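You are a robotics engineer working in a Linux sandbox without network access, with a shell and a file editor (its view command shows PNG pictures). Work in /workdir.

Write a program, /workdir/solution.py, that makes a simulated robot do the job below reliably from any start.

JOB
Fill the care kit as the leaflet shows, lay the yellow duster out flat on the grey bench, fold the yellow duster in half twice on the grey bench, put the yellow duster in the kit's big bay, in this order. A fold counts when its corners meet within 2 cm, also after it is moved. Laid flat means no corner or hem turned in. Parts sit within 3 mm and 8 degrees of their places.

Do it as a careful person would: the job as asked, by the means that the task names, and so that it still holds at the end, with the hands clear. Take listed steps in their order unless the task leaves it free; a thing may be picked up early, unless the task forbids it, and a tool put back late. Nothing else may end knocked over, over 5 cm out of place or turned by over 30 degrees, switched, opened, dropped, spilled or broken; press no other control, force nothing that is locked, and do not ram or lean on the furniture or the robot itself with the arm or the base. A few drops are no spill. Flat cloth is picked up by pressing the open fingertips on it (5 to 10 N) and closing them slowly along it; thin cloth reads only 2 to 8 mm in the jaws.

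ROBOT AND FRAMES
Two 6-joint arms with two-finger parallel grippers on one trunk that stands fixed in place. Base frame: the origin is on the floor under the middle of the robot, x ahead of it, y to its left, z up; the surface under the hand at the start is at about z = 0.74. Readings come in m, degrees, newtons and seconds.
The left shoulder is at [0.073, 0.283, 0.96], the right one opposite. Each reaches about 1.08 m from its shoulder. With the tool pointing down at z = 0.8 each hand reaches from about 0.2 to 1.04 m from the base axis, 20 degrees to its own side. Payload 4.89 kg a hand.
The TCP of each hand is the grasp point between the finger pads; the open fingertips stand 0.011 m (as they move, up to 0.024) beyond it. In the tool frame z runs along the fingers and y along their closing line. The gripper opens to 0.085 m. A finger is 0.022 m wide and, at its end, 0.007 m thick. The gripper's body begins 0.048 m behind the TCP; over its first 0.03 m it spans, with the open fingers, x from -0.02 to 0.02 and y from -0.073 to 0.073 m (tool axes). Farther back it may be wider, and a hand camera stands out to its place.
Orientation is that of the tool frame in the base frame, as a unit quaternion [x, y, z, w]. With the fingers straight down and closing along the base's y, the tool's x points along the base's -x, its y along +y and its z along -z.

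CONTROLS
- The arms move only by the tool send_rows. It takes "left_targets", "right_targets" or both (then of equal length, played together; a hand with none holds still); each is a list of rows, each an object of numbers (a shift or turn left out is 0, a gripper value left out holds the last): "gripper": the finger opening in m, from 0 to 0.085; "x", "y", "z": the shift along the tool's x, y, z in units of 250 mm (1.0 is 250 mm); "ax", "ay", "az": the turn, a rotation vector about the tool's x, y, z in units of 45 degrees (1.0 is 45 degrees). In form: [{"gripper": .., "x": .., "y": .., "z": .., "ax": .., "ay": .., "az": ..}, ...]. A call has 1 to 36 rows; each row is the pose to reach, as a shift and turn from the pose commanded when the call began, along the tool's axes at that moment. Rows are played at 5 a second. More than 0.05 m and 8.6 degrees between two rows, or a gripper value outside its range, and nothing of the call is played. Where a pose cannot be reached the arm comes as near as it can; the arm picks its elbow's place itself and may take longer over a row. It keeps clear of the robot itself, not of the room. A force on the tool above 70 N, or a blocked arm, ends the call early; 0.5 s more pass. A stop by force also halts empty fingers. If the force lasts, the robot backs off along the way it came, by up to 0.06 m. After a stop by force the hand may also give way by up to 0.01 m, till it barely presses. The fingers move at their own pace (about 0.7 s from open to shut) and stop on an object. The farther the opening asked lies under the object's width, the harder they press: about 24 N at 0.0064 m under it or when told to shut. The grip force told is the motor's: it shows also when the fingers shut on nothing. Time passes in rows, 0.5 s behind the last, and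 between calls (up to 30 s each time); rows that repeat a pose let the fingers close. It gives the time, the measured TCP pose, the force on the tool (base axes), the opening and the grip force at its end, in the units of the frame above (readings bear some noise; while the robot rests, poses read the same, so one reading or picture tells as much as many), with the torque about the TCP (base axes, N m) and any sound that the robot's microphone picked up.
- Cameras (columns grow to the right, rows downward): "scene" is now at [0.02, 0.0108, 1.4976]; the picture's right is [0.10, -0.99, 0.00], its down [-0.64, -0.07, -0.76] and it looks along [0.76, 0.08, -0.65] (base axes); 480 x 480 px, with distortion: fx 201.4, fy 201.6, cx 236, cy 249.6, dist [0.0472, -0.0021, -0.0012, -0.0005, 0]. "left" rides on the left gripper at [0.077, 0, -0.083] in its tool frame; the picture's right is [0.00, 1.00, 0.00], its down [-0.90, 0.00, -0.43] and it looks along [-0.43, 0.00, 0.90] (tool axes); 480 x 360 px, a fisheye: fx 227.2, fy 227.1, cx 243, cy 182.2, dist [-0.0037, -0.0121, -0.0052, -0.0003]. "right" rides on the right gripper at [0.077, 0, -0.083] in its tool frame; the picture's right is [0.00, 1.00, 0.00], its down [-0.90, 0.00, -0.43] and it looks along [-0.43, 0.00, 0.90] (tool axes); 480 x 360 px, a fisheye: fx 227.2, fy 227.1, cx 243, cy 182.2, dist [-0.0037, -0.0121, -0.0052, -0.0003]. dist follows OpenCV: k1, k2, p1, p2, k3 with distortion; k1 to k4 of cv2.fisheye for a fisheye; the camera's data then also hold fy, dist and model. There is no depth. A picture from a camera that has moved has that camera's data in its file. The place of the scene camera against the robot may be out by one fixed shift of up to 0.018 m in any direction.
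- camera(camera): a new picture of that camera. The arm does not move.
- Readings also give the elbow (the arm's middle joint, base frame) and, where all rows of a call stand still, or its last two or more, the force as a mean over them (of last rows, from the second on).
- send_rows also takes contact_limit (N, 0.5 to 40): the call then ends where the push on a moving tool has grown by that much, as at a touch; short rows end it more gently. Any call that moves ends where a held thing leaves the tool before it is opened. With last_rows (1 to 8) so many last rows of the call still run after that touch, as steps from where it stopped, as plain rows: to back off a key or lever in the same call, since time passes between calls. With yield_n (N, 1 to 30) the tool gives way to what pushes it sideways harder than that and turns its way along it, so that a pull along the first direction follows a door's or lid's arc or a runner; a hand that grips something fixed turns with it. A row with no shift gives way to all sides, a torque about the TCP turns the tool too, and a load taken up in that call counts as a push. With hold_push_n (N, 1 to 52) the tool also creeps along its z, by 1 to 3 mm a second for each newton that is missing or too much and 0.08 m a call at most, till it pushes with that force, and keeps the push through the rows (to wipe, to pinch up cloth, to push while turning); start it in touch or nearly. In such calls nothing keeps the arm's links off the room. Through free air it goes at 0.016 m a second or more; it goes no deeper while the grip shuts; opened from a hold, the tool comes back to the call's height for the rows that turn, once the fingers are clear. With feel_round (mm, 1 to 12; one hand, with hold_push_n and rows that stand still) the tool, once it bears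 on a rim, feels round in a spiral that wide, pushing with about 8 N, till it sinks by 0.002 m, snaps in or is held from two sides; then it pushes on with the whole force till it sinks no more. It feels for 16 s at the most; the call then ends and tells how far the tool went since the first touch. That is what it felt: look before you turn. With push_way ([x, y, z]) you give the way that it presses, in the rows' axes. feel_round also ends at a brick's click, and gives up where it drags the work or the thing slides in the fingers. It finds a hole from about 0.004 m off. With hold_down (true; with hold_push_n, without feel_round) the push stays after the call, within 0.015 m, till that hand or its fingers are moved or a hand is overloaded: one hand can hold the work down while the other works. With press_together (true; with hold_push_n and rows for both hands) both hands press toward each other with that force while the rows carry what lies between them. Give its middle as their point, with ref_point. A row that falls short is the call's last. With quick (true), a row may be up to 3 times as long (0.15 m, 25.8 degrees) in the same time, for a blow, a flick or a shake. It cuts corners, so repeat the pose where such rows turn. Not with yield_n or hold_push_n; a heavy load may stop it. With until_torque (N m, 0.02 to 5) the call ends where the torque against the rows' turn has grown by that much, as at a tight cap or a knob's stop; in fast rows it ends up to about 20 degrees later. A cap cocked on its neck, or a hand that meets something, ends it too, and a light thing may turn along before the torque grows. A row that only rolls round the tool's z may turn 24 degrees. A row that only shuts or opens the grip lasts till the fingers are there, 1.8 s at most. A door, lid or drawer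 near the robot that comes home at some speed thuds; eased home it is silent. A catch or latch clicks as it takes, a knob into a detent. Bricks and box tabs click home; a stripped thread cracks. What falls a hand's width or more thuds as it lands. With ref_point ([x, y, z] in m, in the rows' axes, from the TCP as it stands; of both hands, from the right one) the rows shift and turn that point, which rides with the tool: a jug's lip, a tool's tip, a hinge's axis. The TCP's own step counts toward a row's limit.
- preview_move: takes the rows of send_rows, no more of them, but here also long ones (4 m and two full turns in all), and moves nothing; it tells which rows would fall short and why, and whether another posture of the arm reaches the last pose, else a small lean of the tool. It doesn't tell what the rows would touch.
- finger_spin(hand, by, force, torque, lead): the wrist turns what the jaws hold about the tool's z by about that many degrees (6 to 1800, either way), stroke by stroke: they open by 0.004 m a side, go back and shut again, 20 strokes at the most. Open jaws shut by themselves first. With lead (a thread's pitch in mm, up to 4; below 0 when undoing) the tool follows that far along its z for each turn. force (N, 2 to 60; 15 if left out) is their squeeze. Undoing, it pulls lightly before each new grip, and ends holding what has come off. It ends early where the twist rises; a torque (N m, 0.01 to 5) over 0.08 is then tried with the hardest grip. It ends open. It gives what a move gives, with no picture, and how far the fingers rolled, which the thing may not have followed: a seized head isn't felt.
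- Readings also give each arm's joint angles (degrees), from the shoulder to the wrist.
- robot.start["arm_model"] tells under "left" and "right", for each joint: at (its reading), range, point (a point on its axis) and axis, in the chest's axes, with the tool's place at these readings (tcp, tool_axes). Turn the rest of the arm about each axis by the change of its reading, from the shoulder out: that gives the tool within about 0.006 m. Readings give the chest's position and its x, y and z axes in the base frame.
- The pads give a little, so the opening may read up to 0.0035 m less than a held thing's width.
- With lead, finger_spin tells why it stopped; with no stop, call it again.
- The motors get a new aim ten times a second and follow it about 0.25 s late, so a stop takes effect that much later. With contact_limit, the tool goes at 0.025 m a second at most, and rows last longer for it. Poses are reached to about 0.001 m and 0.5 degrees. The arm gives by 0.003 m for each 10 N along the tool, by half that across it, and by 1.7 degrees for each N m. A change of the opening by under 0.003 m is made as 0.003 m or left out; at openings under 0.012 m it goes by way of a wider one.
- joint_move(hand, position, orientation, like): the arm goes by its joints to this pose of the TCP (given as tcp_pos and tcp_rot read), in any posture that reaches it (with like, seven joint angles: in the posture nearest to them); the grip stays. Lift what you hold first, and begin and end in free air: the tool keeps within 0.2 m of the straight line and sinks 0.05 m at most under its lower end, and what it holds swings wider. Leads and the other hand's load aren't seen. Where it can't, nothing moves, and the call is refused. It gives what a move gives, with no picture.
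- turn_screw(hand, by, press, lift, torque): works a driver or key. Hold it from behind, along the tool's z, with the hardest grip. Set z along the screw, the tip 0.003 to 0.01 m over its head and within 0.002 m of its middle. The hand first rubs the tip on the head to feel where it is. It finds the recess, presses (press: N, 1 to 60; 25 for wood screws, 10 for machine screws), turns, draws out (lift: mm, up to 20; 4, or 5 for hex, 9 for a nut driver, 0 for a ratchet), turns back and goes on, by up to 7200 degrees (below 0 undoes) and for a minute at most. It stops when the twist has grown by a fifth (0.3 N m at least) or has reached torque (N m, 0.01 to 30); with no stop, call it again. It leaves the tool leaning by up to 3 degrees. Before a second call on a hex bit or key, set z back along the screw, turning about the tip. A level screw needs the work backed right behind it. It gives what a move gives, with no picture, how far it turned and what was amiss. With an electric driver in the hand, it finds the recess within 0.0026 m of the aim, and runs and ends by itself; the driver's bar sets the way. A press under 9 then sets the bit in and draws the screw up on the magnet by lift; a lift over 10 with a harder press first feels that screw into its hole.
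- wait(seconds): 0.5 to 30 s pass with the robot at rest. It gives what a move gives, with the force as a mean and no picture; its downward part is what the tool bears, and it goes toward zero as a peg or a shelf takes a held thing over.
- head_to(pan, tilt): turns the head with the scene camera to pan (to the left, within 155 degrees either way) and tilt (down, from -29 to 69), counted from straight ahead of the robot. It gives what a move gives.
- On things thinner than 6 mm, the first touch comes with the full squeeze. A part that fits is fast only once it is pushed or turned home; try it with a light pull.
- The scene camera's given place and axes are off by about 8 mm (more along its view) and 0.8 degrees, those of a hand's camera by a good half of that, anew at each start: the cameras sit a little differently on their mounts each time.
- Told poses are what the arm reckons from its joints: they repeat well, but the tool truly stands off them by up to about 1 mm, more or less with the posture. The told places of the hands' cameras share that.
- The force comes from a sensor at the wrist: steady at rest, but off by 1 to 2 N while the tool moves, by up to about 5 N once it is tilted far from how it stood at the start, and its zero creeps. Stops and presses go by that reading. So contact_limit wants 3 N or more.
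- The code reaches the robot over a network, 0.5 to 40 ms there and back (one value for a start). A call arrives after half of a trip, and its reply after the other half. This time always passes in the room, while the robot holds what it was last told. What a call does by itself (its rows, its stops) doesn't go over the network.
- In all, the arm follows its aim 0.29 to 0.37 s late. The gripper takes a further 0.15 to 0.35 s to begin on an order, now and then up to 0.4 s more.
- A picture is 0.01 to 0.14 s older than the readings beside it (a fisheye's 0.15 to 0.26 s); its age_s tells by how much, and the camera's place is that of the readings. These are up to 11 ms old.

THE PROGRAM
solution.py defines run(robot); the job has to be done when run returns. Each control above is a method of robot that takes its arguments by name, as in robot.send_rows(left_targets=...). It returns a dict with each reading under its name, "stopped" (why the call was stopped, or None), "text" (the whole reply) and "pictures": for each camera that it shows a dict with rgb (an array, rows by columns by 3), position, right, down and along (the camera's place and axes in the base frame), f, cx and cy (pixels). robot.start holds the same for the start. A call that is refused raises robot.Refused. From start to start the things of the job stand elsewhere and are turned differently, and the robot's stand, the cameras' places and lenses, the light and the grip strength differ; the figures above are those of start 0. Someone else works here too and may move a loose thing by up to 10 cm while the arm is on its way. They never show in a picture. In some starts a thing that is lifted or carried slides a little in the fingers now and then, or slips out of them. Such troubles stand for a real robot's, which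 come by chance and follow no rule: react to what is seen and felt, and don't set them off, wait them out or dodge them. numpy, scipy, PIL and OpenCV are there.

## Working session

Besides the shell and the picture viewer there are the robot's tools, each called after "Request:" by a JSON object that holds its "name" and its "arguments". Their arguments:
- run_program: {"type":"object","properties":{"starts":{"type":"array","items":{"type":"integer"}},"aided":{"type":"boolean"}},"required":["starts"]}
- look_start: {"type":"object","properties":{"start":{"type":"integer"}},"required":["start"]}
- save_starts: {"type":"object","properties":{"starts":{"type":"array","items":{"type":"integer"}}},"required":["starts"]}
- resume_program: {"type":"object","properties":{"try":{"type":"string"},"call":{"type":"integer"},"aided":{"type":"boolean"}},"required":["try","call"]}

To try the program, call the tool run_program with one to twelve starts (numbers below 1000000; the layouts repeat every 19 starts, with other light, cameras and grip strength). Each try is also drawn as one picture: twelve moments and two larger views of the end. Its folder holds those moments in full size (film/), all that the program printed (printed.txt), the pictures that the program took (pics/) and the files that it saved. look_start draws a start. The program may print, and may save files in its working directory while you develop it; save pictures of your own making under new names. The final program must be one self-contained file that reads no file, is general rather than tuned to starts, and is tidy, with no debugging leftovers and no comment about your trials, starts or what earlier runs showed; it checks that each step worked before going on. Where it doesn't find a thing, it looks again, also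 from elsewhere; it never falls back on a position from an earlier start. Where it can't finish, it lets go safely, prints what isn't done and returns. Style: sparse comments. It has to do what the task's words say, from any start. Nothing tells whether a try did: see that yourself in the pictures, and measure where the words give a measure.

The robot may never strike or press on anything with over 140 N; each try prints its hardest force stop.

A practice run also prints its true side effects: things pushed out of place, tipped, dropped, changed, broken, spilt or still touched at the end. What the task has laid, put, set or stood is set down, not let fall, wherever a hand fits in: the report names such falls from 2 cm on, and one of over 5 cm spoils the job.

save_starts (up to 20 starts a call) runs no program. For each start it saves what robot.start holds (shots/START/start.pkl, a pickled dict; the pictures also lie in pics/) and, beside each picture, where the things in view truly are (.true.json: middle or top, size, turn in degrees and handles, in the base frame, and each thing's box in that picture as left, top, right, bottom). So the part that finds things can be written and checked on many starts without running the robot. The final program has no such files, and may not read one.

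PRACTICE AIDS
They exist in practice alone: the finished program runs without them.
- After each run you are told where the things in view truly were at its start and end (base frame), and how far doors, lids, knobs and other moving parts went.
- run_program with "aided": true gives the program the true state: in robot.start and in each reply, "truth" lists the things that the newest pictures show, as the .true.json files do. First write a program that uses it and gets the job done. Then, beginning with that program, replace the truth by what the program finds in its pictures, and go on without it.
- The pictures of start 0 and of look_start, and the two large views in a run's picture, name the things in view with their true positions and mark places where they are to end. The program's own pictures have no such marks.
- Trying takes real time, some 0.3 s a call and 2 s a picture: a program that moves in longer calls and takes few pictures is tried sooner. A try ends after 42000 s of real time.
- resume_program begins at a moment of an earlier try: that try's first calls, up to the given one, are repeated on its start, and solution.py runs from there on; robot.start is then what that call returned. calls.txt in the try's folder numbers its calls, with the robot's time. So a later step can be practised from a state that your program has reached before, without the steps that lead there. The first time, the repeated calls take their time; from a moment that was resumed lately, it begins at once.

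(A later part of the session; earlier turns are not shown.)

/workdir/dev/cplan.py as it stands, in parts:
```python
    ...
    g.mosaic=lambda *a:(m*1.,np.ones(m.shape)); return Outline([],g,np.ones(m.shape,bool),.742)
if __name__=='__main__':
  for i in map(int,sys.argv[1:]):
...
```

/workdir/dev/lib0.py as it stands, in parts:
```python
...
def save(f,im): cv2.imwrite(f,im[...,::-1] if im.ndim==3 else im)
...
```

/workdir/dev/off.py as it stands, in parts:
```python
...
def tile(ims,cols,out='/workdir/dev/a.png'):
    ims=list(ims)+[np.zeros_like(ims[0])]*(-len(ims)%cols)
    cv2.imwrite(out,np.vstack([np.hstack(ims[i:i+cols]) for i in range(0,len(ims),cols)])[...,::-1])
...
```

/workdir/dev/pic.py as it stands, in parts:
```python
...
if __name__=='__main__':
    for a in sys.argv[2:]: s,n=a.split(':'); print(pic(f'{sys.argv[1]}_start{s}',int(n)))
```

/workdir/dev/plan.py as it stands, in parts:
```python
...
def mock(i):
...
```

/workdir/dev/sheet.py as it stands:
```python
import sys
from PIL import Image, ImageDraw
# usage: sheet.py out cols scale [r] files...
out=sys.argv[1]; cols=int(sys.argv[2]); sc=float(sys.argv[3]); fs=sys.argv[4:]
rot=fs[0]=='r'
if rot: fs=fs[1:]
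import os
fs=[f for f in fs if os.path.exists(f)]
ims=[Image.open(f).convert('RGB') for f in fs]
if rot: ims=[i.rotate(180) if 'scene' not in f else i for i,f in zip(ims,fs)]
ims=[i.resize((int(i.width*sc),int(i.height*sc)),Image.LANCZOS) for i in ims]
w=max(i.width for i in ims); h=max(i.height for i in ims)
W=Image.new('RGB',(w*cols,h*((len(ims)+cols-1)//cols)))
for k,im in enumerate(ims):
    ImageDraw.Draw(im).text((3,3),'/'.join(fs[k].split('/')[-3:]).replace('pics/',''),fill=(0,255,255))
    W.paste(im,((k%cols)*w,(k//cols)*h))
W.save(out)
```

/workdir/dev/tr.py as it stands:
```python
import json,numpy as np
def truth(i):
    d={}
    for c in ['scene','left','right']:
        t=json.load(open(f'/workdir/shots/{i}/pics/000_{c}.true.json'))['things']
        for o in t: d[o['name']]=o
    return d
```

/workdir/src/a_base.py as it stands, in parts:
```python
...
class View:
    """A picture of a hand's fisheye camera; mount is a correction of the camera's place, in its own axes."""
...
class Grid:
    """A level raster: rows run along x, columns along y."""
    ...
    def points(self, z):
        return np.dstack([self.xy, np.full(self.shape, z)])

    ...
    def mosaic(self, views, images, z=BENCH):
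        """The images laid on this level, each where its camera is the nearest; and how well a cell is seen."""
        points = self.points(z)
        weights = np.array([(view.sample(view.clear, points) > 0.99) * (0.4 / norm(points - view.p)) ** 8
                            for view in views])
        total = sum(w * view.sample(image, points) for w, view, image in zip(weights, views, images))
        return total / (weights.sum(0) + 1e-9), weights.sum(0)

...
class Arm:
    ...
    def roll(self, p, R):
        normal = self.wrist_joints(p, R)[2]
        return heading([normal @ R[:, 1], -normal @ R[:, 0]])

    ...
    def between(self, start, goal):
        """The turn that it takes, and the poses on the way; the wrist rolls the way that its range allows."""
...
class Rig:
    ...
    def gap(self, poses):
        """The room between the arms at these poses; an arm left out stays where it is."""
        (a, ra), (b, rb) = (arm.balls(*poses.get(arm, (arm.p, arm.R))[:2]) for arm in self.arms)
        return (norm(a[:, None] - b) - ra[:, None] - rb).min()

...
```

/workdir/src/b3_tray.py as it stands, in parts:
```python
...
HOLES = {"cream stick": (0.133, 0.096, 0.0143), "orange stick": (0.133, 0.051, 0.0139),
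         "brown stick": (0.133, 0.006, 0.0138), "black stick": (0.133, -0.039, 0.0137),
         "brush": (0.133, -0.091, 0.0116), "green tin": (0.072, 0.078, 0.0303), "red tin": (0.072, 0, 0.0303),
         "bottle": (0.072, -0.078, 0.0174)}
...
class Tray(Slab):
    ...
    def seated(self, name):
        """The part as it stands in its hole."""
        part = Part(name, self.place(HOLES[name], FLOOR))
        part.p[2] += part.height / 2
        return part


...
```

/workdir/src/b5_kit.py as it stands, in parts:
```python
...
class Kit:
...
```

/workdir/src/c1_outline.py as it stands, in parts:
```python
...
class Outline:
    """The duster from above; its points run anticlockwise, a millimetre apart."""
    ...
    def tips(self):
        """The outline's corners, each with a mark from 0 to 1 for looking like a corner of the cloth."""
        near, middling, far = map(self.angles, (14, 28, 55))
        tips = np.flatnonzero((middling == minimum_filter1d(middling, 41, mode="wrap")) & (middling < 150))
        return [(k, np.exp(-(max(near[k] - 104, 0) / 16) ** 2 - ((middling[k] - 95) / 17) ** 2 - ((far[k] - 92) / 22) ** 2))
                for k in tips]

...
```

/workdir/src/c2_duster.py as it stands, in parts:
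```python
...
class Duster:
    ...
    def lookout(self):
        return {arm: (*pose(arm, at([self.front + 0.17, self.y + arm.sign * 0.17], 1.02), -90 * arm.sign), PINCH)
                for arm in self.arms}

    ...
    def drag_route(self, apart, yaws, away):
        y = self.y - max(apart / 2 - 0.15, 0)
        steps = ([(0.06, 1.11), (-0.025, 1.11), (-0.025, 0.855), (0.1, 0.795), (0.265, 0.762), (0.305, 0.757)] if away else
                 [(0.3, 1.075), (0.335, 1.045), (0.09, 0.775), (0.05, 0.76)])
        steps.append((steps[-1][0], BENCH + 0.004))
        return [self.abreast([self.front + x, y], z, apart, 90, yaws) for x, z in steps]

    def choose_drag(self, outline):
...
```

```bash
cd /workdir/dev; cat > looks.py <<'E'
from off import *
def view(t):
    rgb,p,R,f,m,k,hand=t
    return View(dict(rgb=rgb,position=p,right=R[:,0],down=R[:,1],along=R[:,2],f=f[0],fy=f[1],cx=m[0],cy=m[1],dist=k),hand,np.zeros(6))
def load(run): return pickle.load(open(f'/workdir/runs/{run}/looks.pkl','rb'))
def parts(r):
    g=Grid(r['low'],r['low']+.001*np.array(r['shape'])-1e-6,.001); al=np.unpackbits(r['allowed'])[:g.shape[0]*g.shape[1]].reshape(g.shape)>0
    return [view(v) for v in r['views']],g,al,r['z']
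def pict(r,sc=.5,label='',crop=(0,440,90,570),marks=True):
    vs,g,al,z=parts(r)
    im=np.dstack([g.mosaic(vs,[v.rgb[...,c].astype(np.float32) for v in vs],z)[0] for c in range(3)]).clip(0,255).astype(np.uint8)
    px=lambda p:tuple(int(v) for v in ((np.asarray(p[:2])-g.low)/g.cell)[::-1])
    if marks:
        try:
            o=Outline(vs,g,al,z); cv2.polylines(im,[np.array([px(c) for c in o.points[::3]])],True,(0,0,255),1)
            for k,m in o.tips():
                if m>.1: cv2.circle(im,px(o.points[k]),int(4+10*m),(0,255,255),2)
        except Trouble: pass
        for p in r.get('spots',[]): cv2.circle(im,px(p),7,(255,0,0),-1)
        for p in r['true'][0]: cv2.drawMarker(im,px(p),(255,0,255),cv2.MARKER_CROSS,16,3)
    im=im[crop[0]:crop[1],crop[2]:crop[3]]
    im=cv2.resize(np.ascontiguousarray(im[::-1,::-1]),None,fx=sc,fy=sc,interpolation=cv2.INTER_AREA)
    cv2.putText(im,'%s %d %s %.2f'%(label,r['n'],r['stage'][:6],r['true'][1]),(2,12),0,.42,(255,255,255),1)
    return im
if __name__=='__main__':
    # looks.py prefix cols scale start:a-b ...
    ims=[]
    for a in sys.argv[4:]:
        s,_,ks=a.partition(':'); R=load(f'{sys.argv[1]}_start{s}')
        idx=range(len(R)) if not ks else [k for q in ks.split(',') for k in (range(int(q.split('_')[0]),int(q.split('_')[1])+1) if '_' in q else [int(q)])]
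        ims+=[pict(R[k],float(sys.argv[3]),f'{s}.{k}') for k in idx if k<len(R)]
    tile(ims,int(sys.argv[2]))
E
python3 looks.py 035 6 0.5 0:0_5 3:0_11 6:0_11; cp a.png b.png; head -20 ../runs/035_start16/log.txt | tail -10 | cut -c1-200; grep -v "^     \|release\|front\|stopped in row" ../runs/035_start17/log.txt | cut -c1-170 | sed -n '1,30p'
```

```text
duster: the hands find no two places to take it by
[24 50s 77r]   LETGO [0.0851, 0.0851]
[29 56s 83r] LOOK spread area 0.17 open 0.19 whole 1 sides [140.1, 143.6, 83.8, 165.4] flaw [19.9, 37.2] true [102.6, 166.9, 50.2, 93.5, 118.1, 169.1] top 0.817
duster: the hands find no two places to take it by
[29 56s 86r]   LETGO [0.0851, 0.0847]
[34 62s 92r] LOOK spread area 0.17 open 0.19 whole 1 sides [140.9, 143.9, 83.6, 165.8] flaw [20.5, 37.4] true [102.6, 166.9, 50.2, 93.5, 118.1, 169.1] top 0.817
duster: the hands find no two places to take it by
[34 62s 93r]   LETGO [0.0847, 0.0847]
[39 69s 99r] LOOK spread area 0.17 open 0.19 whole 1 sides [140.6, 143.6, 83.0, 165.1] flaw [20.2, 37.1] true [102.6, 166.9, 50.2, 93.5, 118.1, 169.1] top 0.817
duster: the hands find no two places to take it by
[24 50s 75r] LOOK spread area 0.19 open 0.21 whole 1 sides [184.4, 208.8, 203.6, 23.1] flaw [19.8, 30.4] true [110.1, 167.0, 90.2, 95.9, 105.8, 196.1] top 0.806
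[24 50s 75r] DRAG away True apart 0.121 [-180, 0] ['yaw -71 lean 0', 'yaw -251 lean 0']
[27 66s 171r]   pinch z [np.float64(0.7674), np.float64(0.7671)] [0.0024, 0.004] [np.float64(6.7), np.float64(6.7)]
[39 92s 292r] LOOK spread area 0.46 open 0.44 whole 1 sides [280.5, 321.8, 423.7, 1.1] flaw [20.0, 37.2] true [247.6, 289.7, 270.9, 275.3, 42.6, 370.2] top 0.782
[39 92s 293r] DRAG away False apart 0.234 [-180, 0] ['yaw -46 lean 0', 'yaw -226 lean 0']
[42 104s 324r]   pinch z [np.float64(0.7656), np.float64(0.7646)] [0.0024, 0.0032] [np.float64(6.4), np.float64(6.6)]
[54 125s 401r] LOOK spread area 0.57 open 0.55 whole 1 sides [254.1, 209.1, 213.3, 275.1] flaw [40.6, 13.4] true [190.5, 287.3, 276.4, 241.6, 324.4, 370.7] top 0.784
[54 125s 401r] DRAG away True apart 0.236 [0, 0] ['yaw -185 lean 0', 'yaw -185 lean 0']
[57 142s 445r]   pinch z [np.float64(0.7659), np.float64(0.766)] [0.0028, 0.0024] [np.float64(6.8), np.float64(6.7)]
[70 175s 571r] LOOK spread area 0.64 open 0.63 whole 1 sides [284.8, 308.5, 242.2, 185.5] flaw [30.0, 21.1] true [275.2, 210.3, 240.9, 293.2, 373.7, 341.3] top 0.775
[70 175s 571r] DRAG away False apart 0.259 [-180, 0] ['yaw -9 lean 0', 'yaw -189 lean 0']
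[73 192s 617r]   pinch z [np.float64(0.7653), np.float64(0.7665)] [0.0024, 0.0072] [np.float64(6.7), np.float64(6.7)]
[85 213s 692r] LOOK spread area 0.82 open 0.81 whole 1 sides [282.7, 293.0, 256.3, 306.7] flaw [15.1, 16.9] true [301.5, 271.6, 196.3, 291.3, 349.7, 391.4] top 0.771
[85 213s 692r] DRAG away True apart 0.272 [0, 0] ['yaw -183 lean 0', 'yaw -183 lean 0']
[88 225s 715r]   pinch z [np.float64(0.7654), np.float64(0.7661)] [0.0024, 0.0024] [np.float64(6.6), np.float64(6.5)]
[101 259s 848r] LOOK spread area 0.57 open 0.57 whole 1 sides [165.1, 273.5, 267.2, 249.4] flaw [44.7, 6.5] true [287.6, 262.3, 139.9, 240.1, 369.2, 163.8] top 0.774
[101 259s 849r] DRAG away False apart 0.245 [-180, 0] ['yaw -13 lean 0', 'yaw -193 lean nan']
[104 276s 921r]   pinch z [np.float64(0.7654), np.float64(0.7673)] [0.004, 0.0024] [np.float64(6.8), np.float64(6.9)]
[116 298s 1037r] LOOK spread area 0.76 open 0.75 whole 1 sides [257.6, 281.4, 281.8, 271.6] flaw [26.5, 20.0] true [268.8, 254.0, 214.5, 298.7, 406.4, 319.5] top 0.769
[116 298s 1038r] DRAG away True apart 0.254 [0, -180] ['yaw -191 lean 0', 'yaw -11 lean 0']
[119 315s 1109r]   pinch z [np.float64(0.7668), np.float64(0.766)] [0.0048, 0.0044] [np.float64(6.7), np.float64(6.8)]
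duster: the left hand fell short
[121 325s 1171r]   LETGO [0.0032, 0.0024]
Traceback (most recent call last):
  File "solution.py", line 1569, in spread
    self.drag_out(*self.choose_drag(outline))
    ~~~~~~~~~~~~~^^^^^^^^^^^^^^^^^^^^^^^^^^^^
  File "solution.py", line 1717, in g
    r=f(self,*a,**k)
  File "solution.py", line 1601, in drag_out
```

View /workdir/dev/b.png

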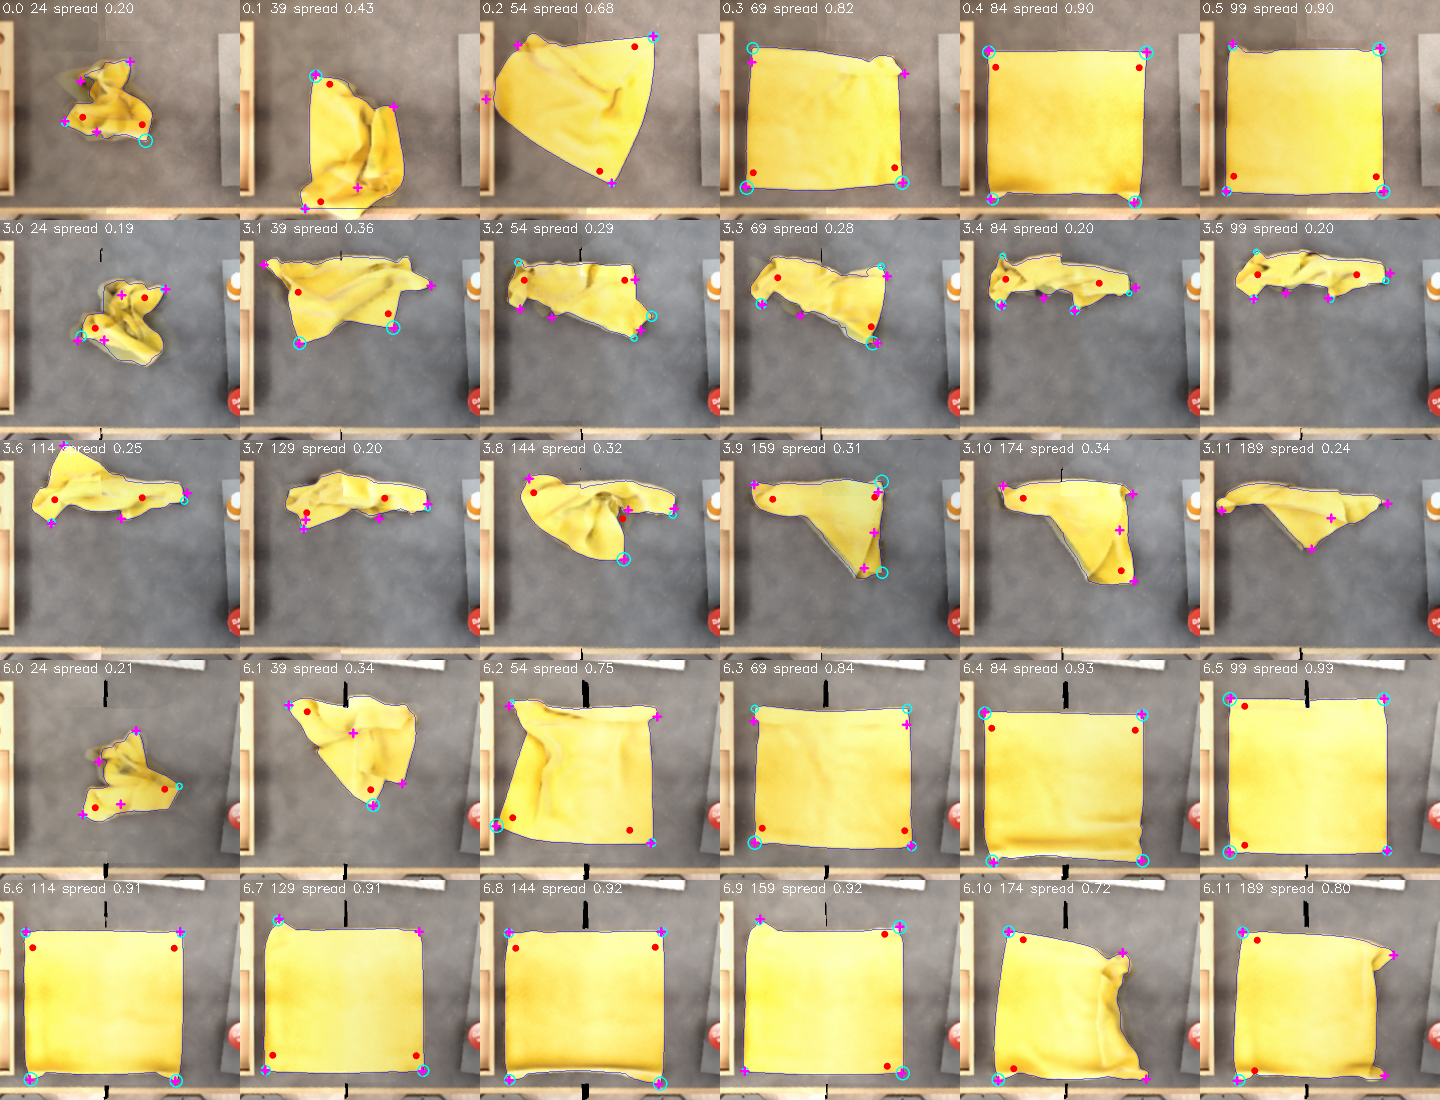

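```bash
cd /workdir/dev; python3 looks.py 035 7 0.44 2:0_2 16:0 17:0_6 5:0_5 7:0_5 8:0_5 10:0_5 12:0_5 15:0_5; for s in 0 2 3 5 6 7 8 10 12 15 17; do echo $s $(grep -o "open [0-9.]*" ../runs/035_start$s/log.txt | cut -c6-) '|' $(grep -c "^duster:" ../runs/035_start$s/log.txt) $(grep "^duster:" ../runs/035_start$s/log.txt | sort | uniq -c); done
```

```text
0 0.2 0.43 0.68 0.82 0.9 0.9 0.9 0.91 0.89 0.91 0.89 0.9 | 0
2 0.2 0.75 0.97 0.94 0.9 0.9 0.89 0.89 0.89 0.89 0.89 0.9 | 0
3 0.19 0.36 0.29 0.28 0.2 0.2 0.25 0.2 0.32 0.31 0.34 0.24 | 1 1 duster: the hands find no two places to take it by
5 0.2 0.22 0.59 0.85 0.89 0.9 0.89 0.89 0.89 0.9 0.91 0.9 | 1 1 duster: the fingers did not get hold of it
6 0.21 0.34 0.75 0.84 0.93 0.99 0.91 0.91 0.92 0.92 0.72 0.8 | 0
7 0.23 0.42 0.86 0.87 0.9 0.91 0.97 0.9 0.9 0.9 0.89 0.91 | 0
8 0.2 0.28 0.53 0.88 0.88 0.88 0.89 0.89 0.9 0.89 0.9 0.88 | 0
10 0.21 0.51 0.77 0.87 0.88 0.91 0.89 0.91 0.89 0.89 0.9 0.9 | 0
12 0.2 0.35 0.54 0.68 0.68 0.63 0.82 0.87 0.78 0.82 0.85 0.92 | 1 1 duster: the fingers did not get hold of it
15 0.2 0.5 0.66 0.8 0.84 0.92 0.9 0.96 0.9 0.92 0.9 0.95 | 0
17 0.21 0.44 0.55 0.63 0.81 0.57 0.75 | 1 1 duster: the left hand fell short
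```

View /workdir/dev/a.png

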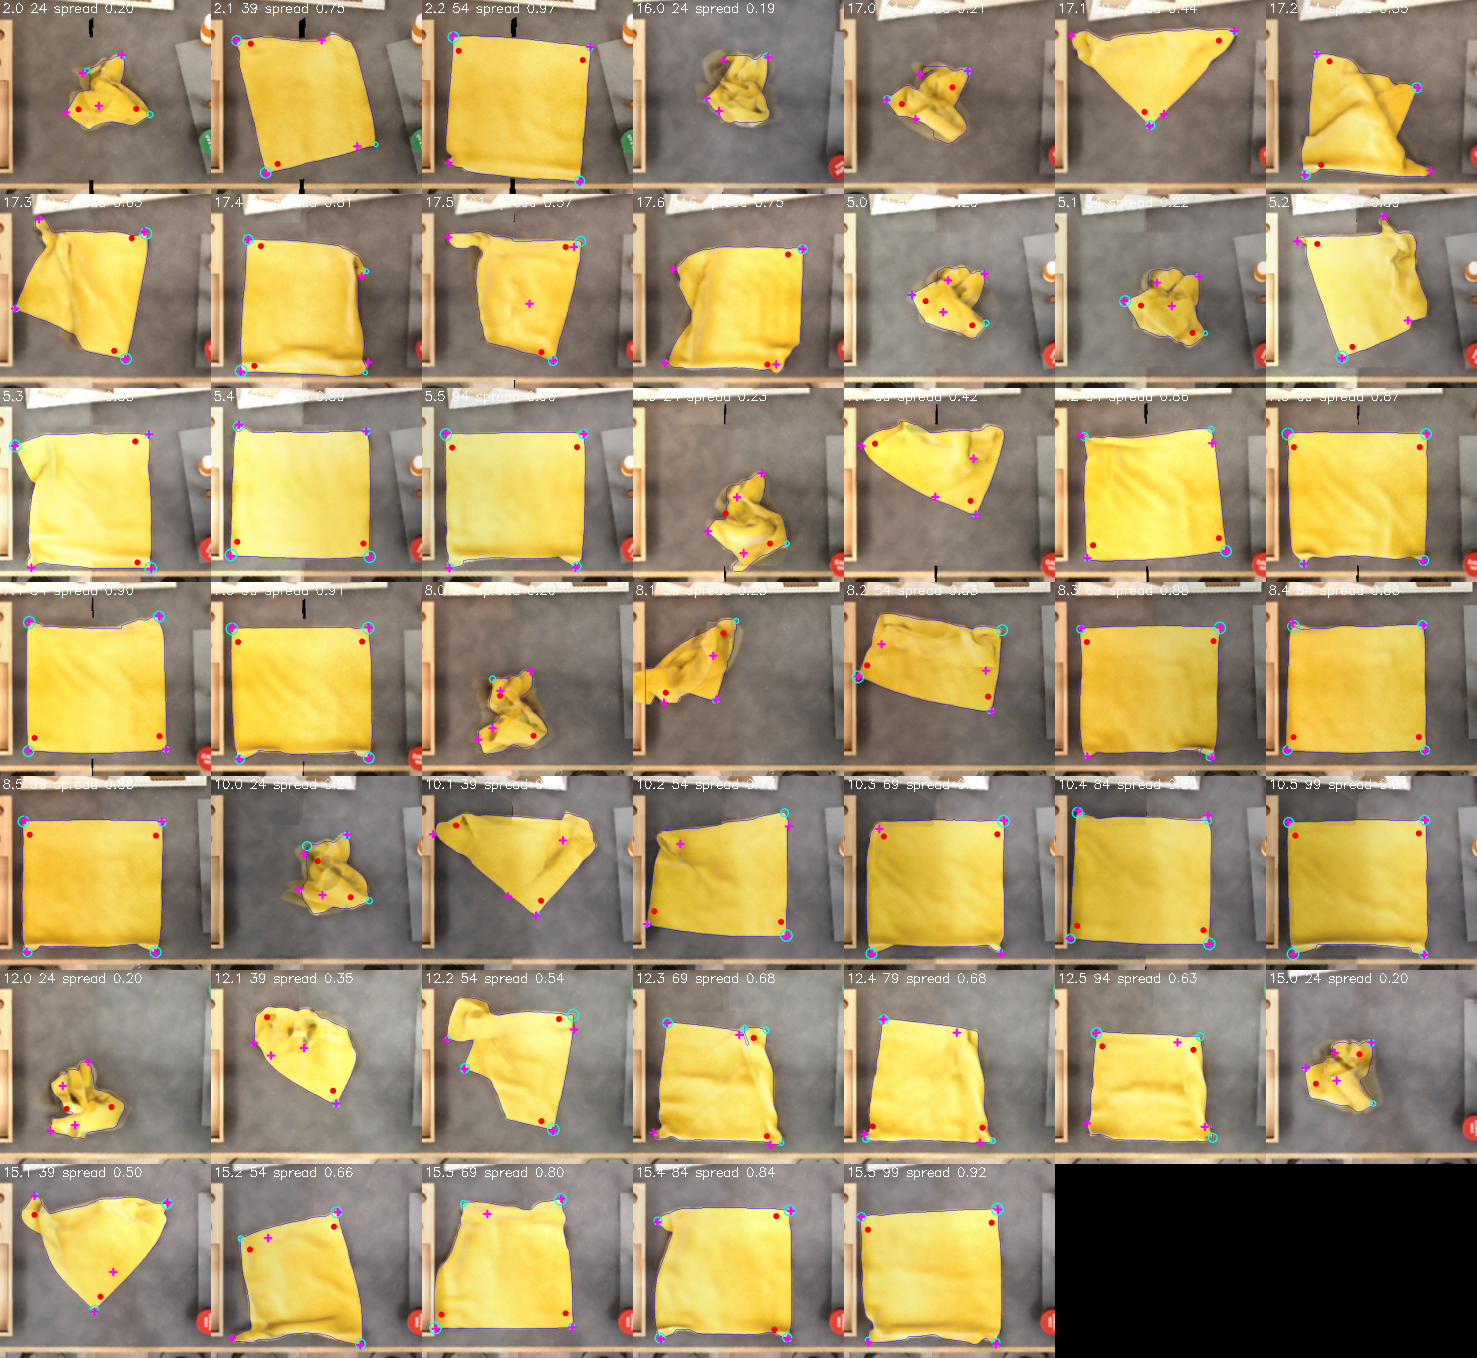

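```bash
cd /workdir/runs; grep -v "^     \|front" 035_start8/log.txt | sed 's/np.float64//g' | cut -c1-190 | sed -n 1,7p; echo; grep -v "^     \|front" 035_start5/log.txt | sed 's/np.float64//g'| cut -c1-190 | sed -n 1,6p; echo;  grep -B3 -A1 "^duster" 035_start12/log.txt | sed 's/np.float64//g'| cut -c1-190; echo; grep -A3 "DRAG" 035_start3/log.txt | sed 's/np.float64//g' | grep "pinch\|release" | cut -c1-100 | head -12; echo; sed -n '119,123p' 035_start17/calls.txt | cut -c1-400; grep "\[12[01]\]" 035_start17/log.txt | cut -c1-400
```

```text
[24 50s 70r] LOOK spread area 0.18 open 0.2 whole 1 sides [162.6, 160.6, 49.8, 185.4] flaw [23.7, 17.2] true [81.5, 161.7, 60.1, 122.2, 96.9, 196.2] top 0.804
[24 50s 72r] DRAG away True apart 0.119 [-180, 0] ['yaw -140 lean 0', 'yaw 40 lean 0']
[27 66s 178r]   pinch z [(0.7681), (0.7694)] [0.0073, 0.0067] [(6.4), (6.5)]
   [30] send_rows: stop stopped in row 1 (left hand): the force on the tool changed [[0.5158, 0.1073, 1.1315], [0.5165, -0.0528, 1.1304]]
[34 84s 304r]   release apart 0.142 [0.0027, 0.0041]
[39 90s 335r] LOOK spread area 0.25 open 0.28 whole 0 sides [166.5, 211.6, 265.5, 75.0] flaw [13.1, 37.6] true [211.2, 100.3, 154.9, 93.2, 224.7, 119.2] top 0.791
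[39 90s 335r] DRAG away True apart 0.188 [-180, 0] ['yaw -44 lean 0', 'yaw -224 lean 0']

[24 49s 73r] LOOK spread area 0.19 open 0.2 whole 1 sides [133.4, 178.2, 179.5, 86.6] flaw [18.0, 20.9] true [84.3, 144.1, 104.5, 88.4, 98.3, 171.8] top 0.821
[24 49s 73r] DRAG away True apart 0.119 [-180, 0] ['yaw -117 lean 0', 'yaw 63 lean 0']
[27 64s 168r]   pinch z [(0.7658), (0.7681)] [0.0, 0.0068] [(6.8), (6.6)]
duster: the fingers did not get hold of it
[28 66s 179r]   LETGO [0.0, 0.0032]
[34 73s 208r] LOOK spread area 0.21 open 0.22 whole 1 sides [213.0, 184.8, 84.3, 136.6] flaw [15.1, 34.5] true [95.9, 101.2, 117.5, 85.6, 78.1, 178.0] top 0.793

[69 168s 589r] LOOK spread area 0.67 open 0.68 whole 1 sides [282.2, 240.7, 233.9, 272.1] flaw [24.1, 11.4] true [260.7, 267.5, 250.9, 167.5, 296.2, 363.3] top 0.77
[69 168s 590r] DRAG away True apart 0.225 [-180, 0] ['yaw -172 lean 0', 'yaw 8 lean 0']
[72 181s 625r]   pinch z [(0.7669), (0.7676)] [0.0099, 0.0] [(6.6), (5.9)]
duster: the fingers did not get hold of it
[73 182s 630r]   LETGO [0.0097, 0.0]

[27 62s 162r]   pinch z [(0.7707), (0.7672)] [0.0044, 0.0068] [(6.8), (6.5)]
[34 81s 279r]   release apart 0.235 [0.004, 0.006]
[42 103s 358r]   pinch z [(0.7697), (0.7655)] [0.0056, 0.004] [(7.0), (6.5)]
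[49 120s 437r]   release apart 0.182 [0.006, 0.0024]
[57 144s 511r]   pinch z [(0.7673), (0.7668)] [0.008, 0.0072] [(6.7), (6.7)]
[64 162s 613r]   release apart 0.199 [0.0044, 0.0032]
[72 182s 668r]   pinch z [(0.7674), (0.7685)] [0.0096, 0.0132] [(6.2), (6.3)]
[79 199s 760r]   release apart 0.227 [0.0048, 0.012]
[87 225s 866r]   pinch z [(0.7676), (0.7664)] [0.0068, 0.0064] [(6.8), (6.7)]
[94 242s 1032r]   release apart 0.195 [0.004, 0.0036]
[102 268s 1149r]   pinch z [(0.7678), (0.7663)] [0.006, 0.0072] [(6.8), (6.8)]
[109 285s 1277r]   release apart 0.204 [0.0048, 0.0036]

119 315.0 s send_rows
120 317.0 s send_rows
121 325.1 s send_rows
122 326.1 s wait
123 327.0 s send_rows
```

```bash
cd /workdir/dev; python3 sheet.py a.png 4 0.7 ../runs/035_start17/film/*.png 2>&1 | tail -1; ls ../runs/035_start17/film; grep -h "pinch" ../runs/035_start*/log.txt | sed 's/np.float64//g; s/[()]//g' | awk '{print $8,$9}' | sort | uniq -c | sort -rn | head -12
```

```text
00_0s.png
01_25s.png
02_50s.png
03_72s.png
04_92s.png
05_110s.png
06_132s.png
07_163s.png
08_206s.png
09_248s.png
10_293s.png
11_333s.png
     27 [0.0024, 0.0024]
      7 [0.0023, 0.0023]
      4 [0.0024, 0.0032]
      3 [0.0048, 0.0044]
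      3 [0.0024, 0.0033]
      2 [0.0036, 0.0044]
      2 [0.0032, 0.0024]
      2 [0.0029, 0.0024]
      2 [0.0029, 0.0023]
      2 [0.0028, 0.0024]
      2 [0.0024, 0.004]
      2 [0.0024, 0.0041]
```

```bash
cd /workdir/dev; python3 - <<'E'
from PIL import Image
im=Image.open('../runs/035_start17/film.png'); print(im.size); im.crop((0,400,1280,1000)).save('a.png')
E
cat > t5.py <<'E'
from cplan import *
from looks import load,parts
import io,contextlib
def setup(run,k):
    i=lay(run)
    with contextlib.redirect_stdout(io.StringIO()): sc=mock(i)
    r=load(run)[k]; Kit(sc); sc.parts={n:sc.tray.seated(n) for n in HOLES}; d=Duster(sc); d.last=r['last']
    for a,(p,R,g) in d.lookout().items(): a.p,a.R=p,R
    return d,Outline(*parts(r))
if __name__=='__main__':
    d,o=setup('035_start17',6)
    spots,lifted,apart,yaws,away=d.choose_drag(o)
    route=[spots]+lifted+d.drag_route(apart,yaws,away)[:1]
    for s,g in zip(route,route[1:]):
        w={a:a.between(s[a],g[a])[1] for a in g}
        for t in np.linspace(0,1,6):
            P={a:w[a](t) for a in w}; print(round(d.rig.gap(P),3),[(P[a][0],round(a.roll(*P[a]))) for a in P])
E
python3 t5.py
```

```text
(1280, 1000)
0.054 [(array([ 0.5373, -0.1657,  0.7712]), -150), (array([ 0.7874, -0.2125,  0.7712]), -16)]
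0.054 [(array([ 0.5373, -0.1657,  0.7859]), -150), (array([ 0.7874, -0.2125,  0.7859]), -16)]
0.054 [(array([ 0.5373, -0.1657,  0.8006]), -150), (array([ 0.7874, -0.2125,  0.8006]), -16)]
0.054 [(array([ 0.5373, -0.1657,  0.8153]), -150), (array([ 0.7874, -0.2125,  0.8153]), -16)]
0.054 [(array([ 0.5373, -0.1657,  0.83  ]), -150), (array([ 0.7874, -0.2125,  0.83  ]), -16)]
0.054 [(array([ 0.5373, -0.1657,  0.8447]), -150), (array([ 0.7874, -0.2125,  0.8447]), -16)]
0.054 [(array([ 0.5373, -0.1657,  0.8447]), -150), (array([ 0.7874, -0.2125,  0.8447]), -16)]
0.054 [(array([ 0.5373, -0.1657,  0.8647]), -150), (array([ 0.7874, -0.2125,  0.8647]), -16)]
0.054 [(array([ 0.5373, -0.1657,  0.8847]), -150), (array([ 0.7874, -0.2125,  0.8847]), -16)]
0.054 [(array([ 0.5373, -0.1657,  0.9047]), -150), (array([ 0.7874, -0.2125,  0.9047]), -16)]
0.054 [(array([ 0.5373, -0.1657,  0.9247]), -150), (array([ 0.7874, -0.2125,  0.9247]), -16)]
0.054 [(array([ 0.5373, -0.1657,  0.9447]), -150), (array([ 0.7874, -0.2125,  0.9447]), -16)]
0.054 [(array([ 0.5373, -0.1657,  0.9447]), -150), (array([ 0.7874, -0.2125,  0.9447]), -16)]
0.046 [(array([ 0.5429, -0.1211,  0.9827]), -97), (array([ 0.7429, -0.2094,  0.9827]), -33)]
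0.057 [(array([ 0.5484, -0.0765,  1.0207]), -44), (array([ 0.6984, -0.2064,  1.0207]), -49)]
0.057 [(array([ 0.5539, -0.032 ,  1.0587]), 9), (array([ 0.654 , -0.2033,  1.0587]), -66)]
0.053 [(array([0.5595, 0.0126, 1.0967]), 61), (array([ 0.6095, -0.2003,  1.0967]), -83)]
0.054 [(array([0.565 , 0.0572, 1.1347]), 113), (array([ 0.565 , -0.1972,  1.1347]), -100)]
```

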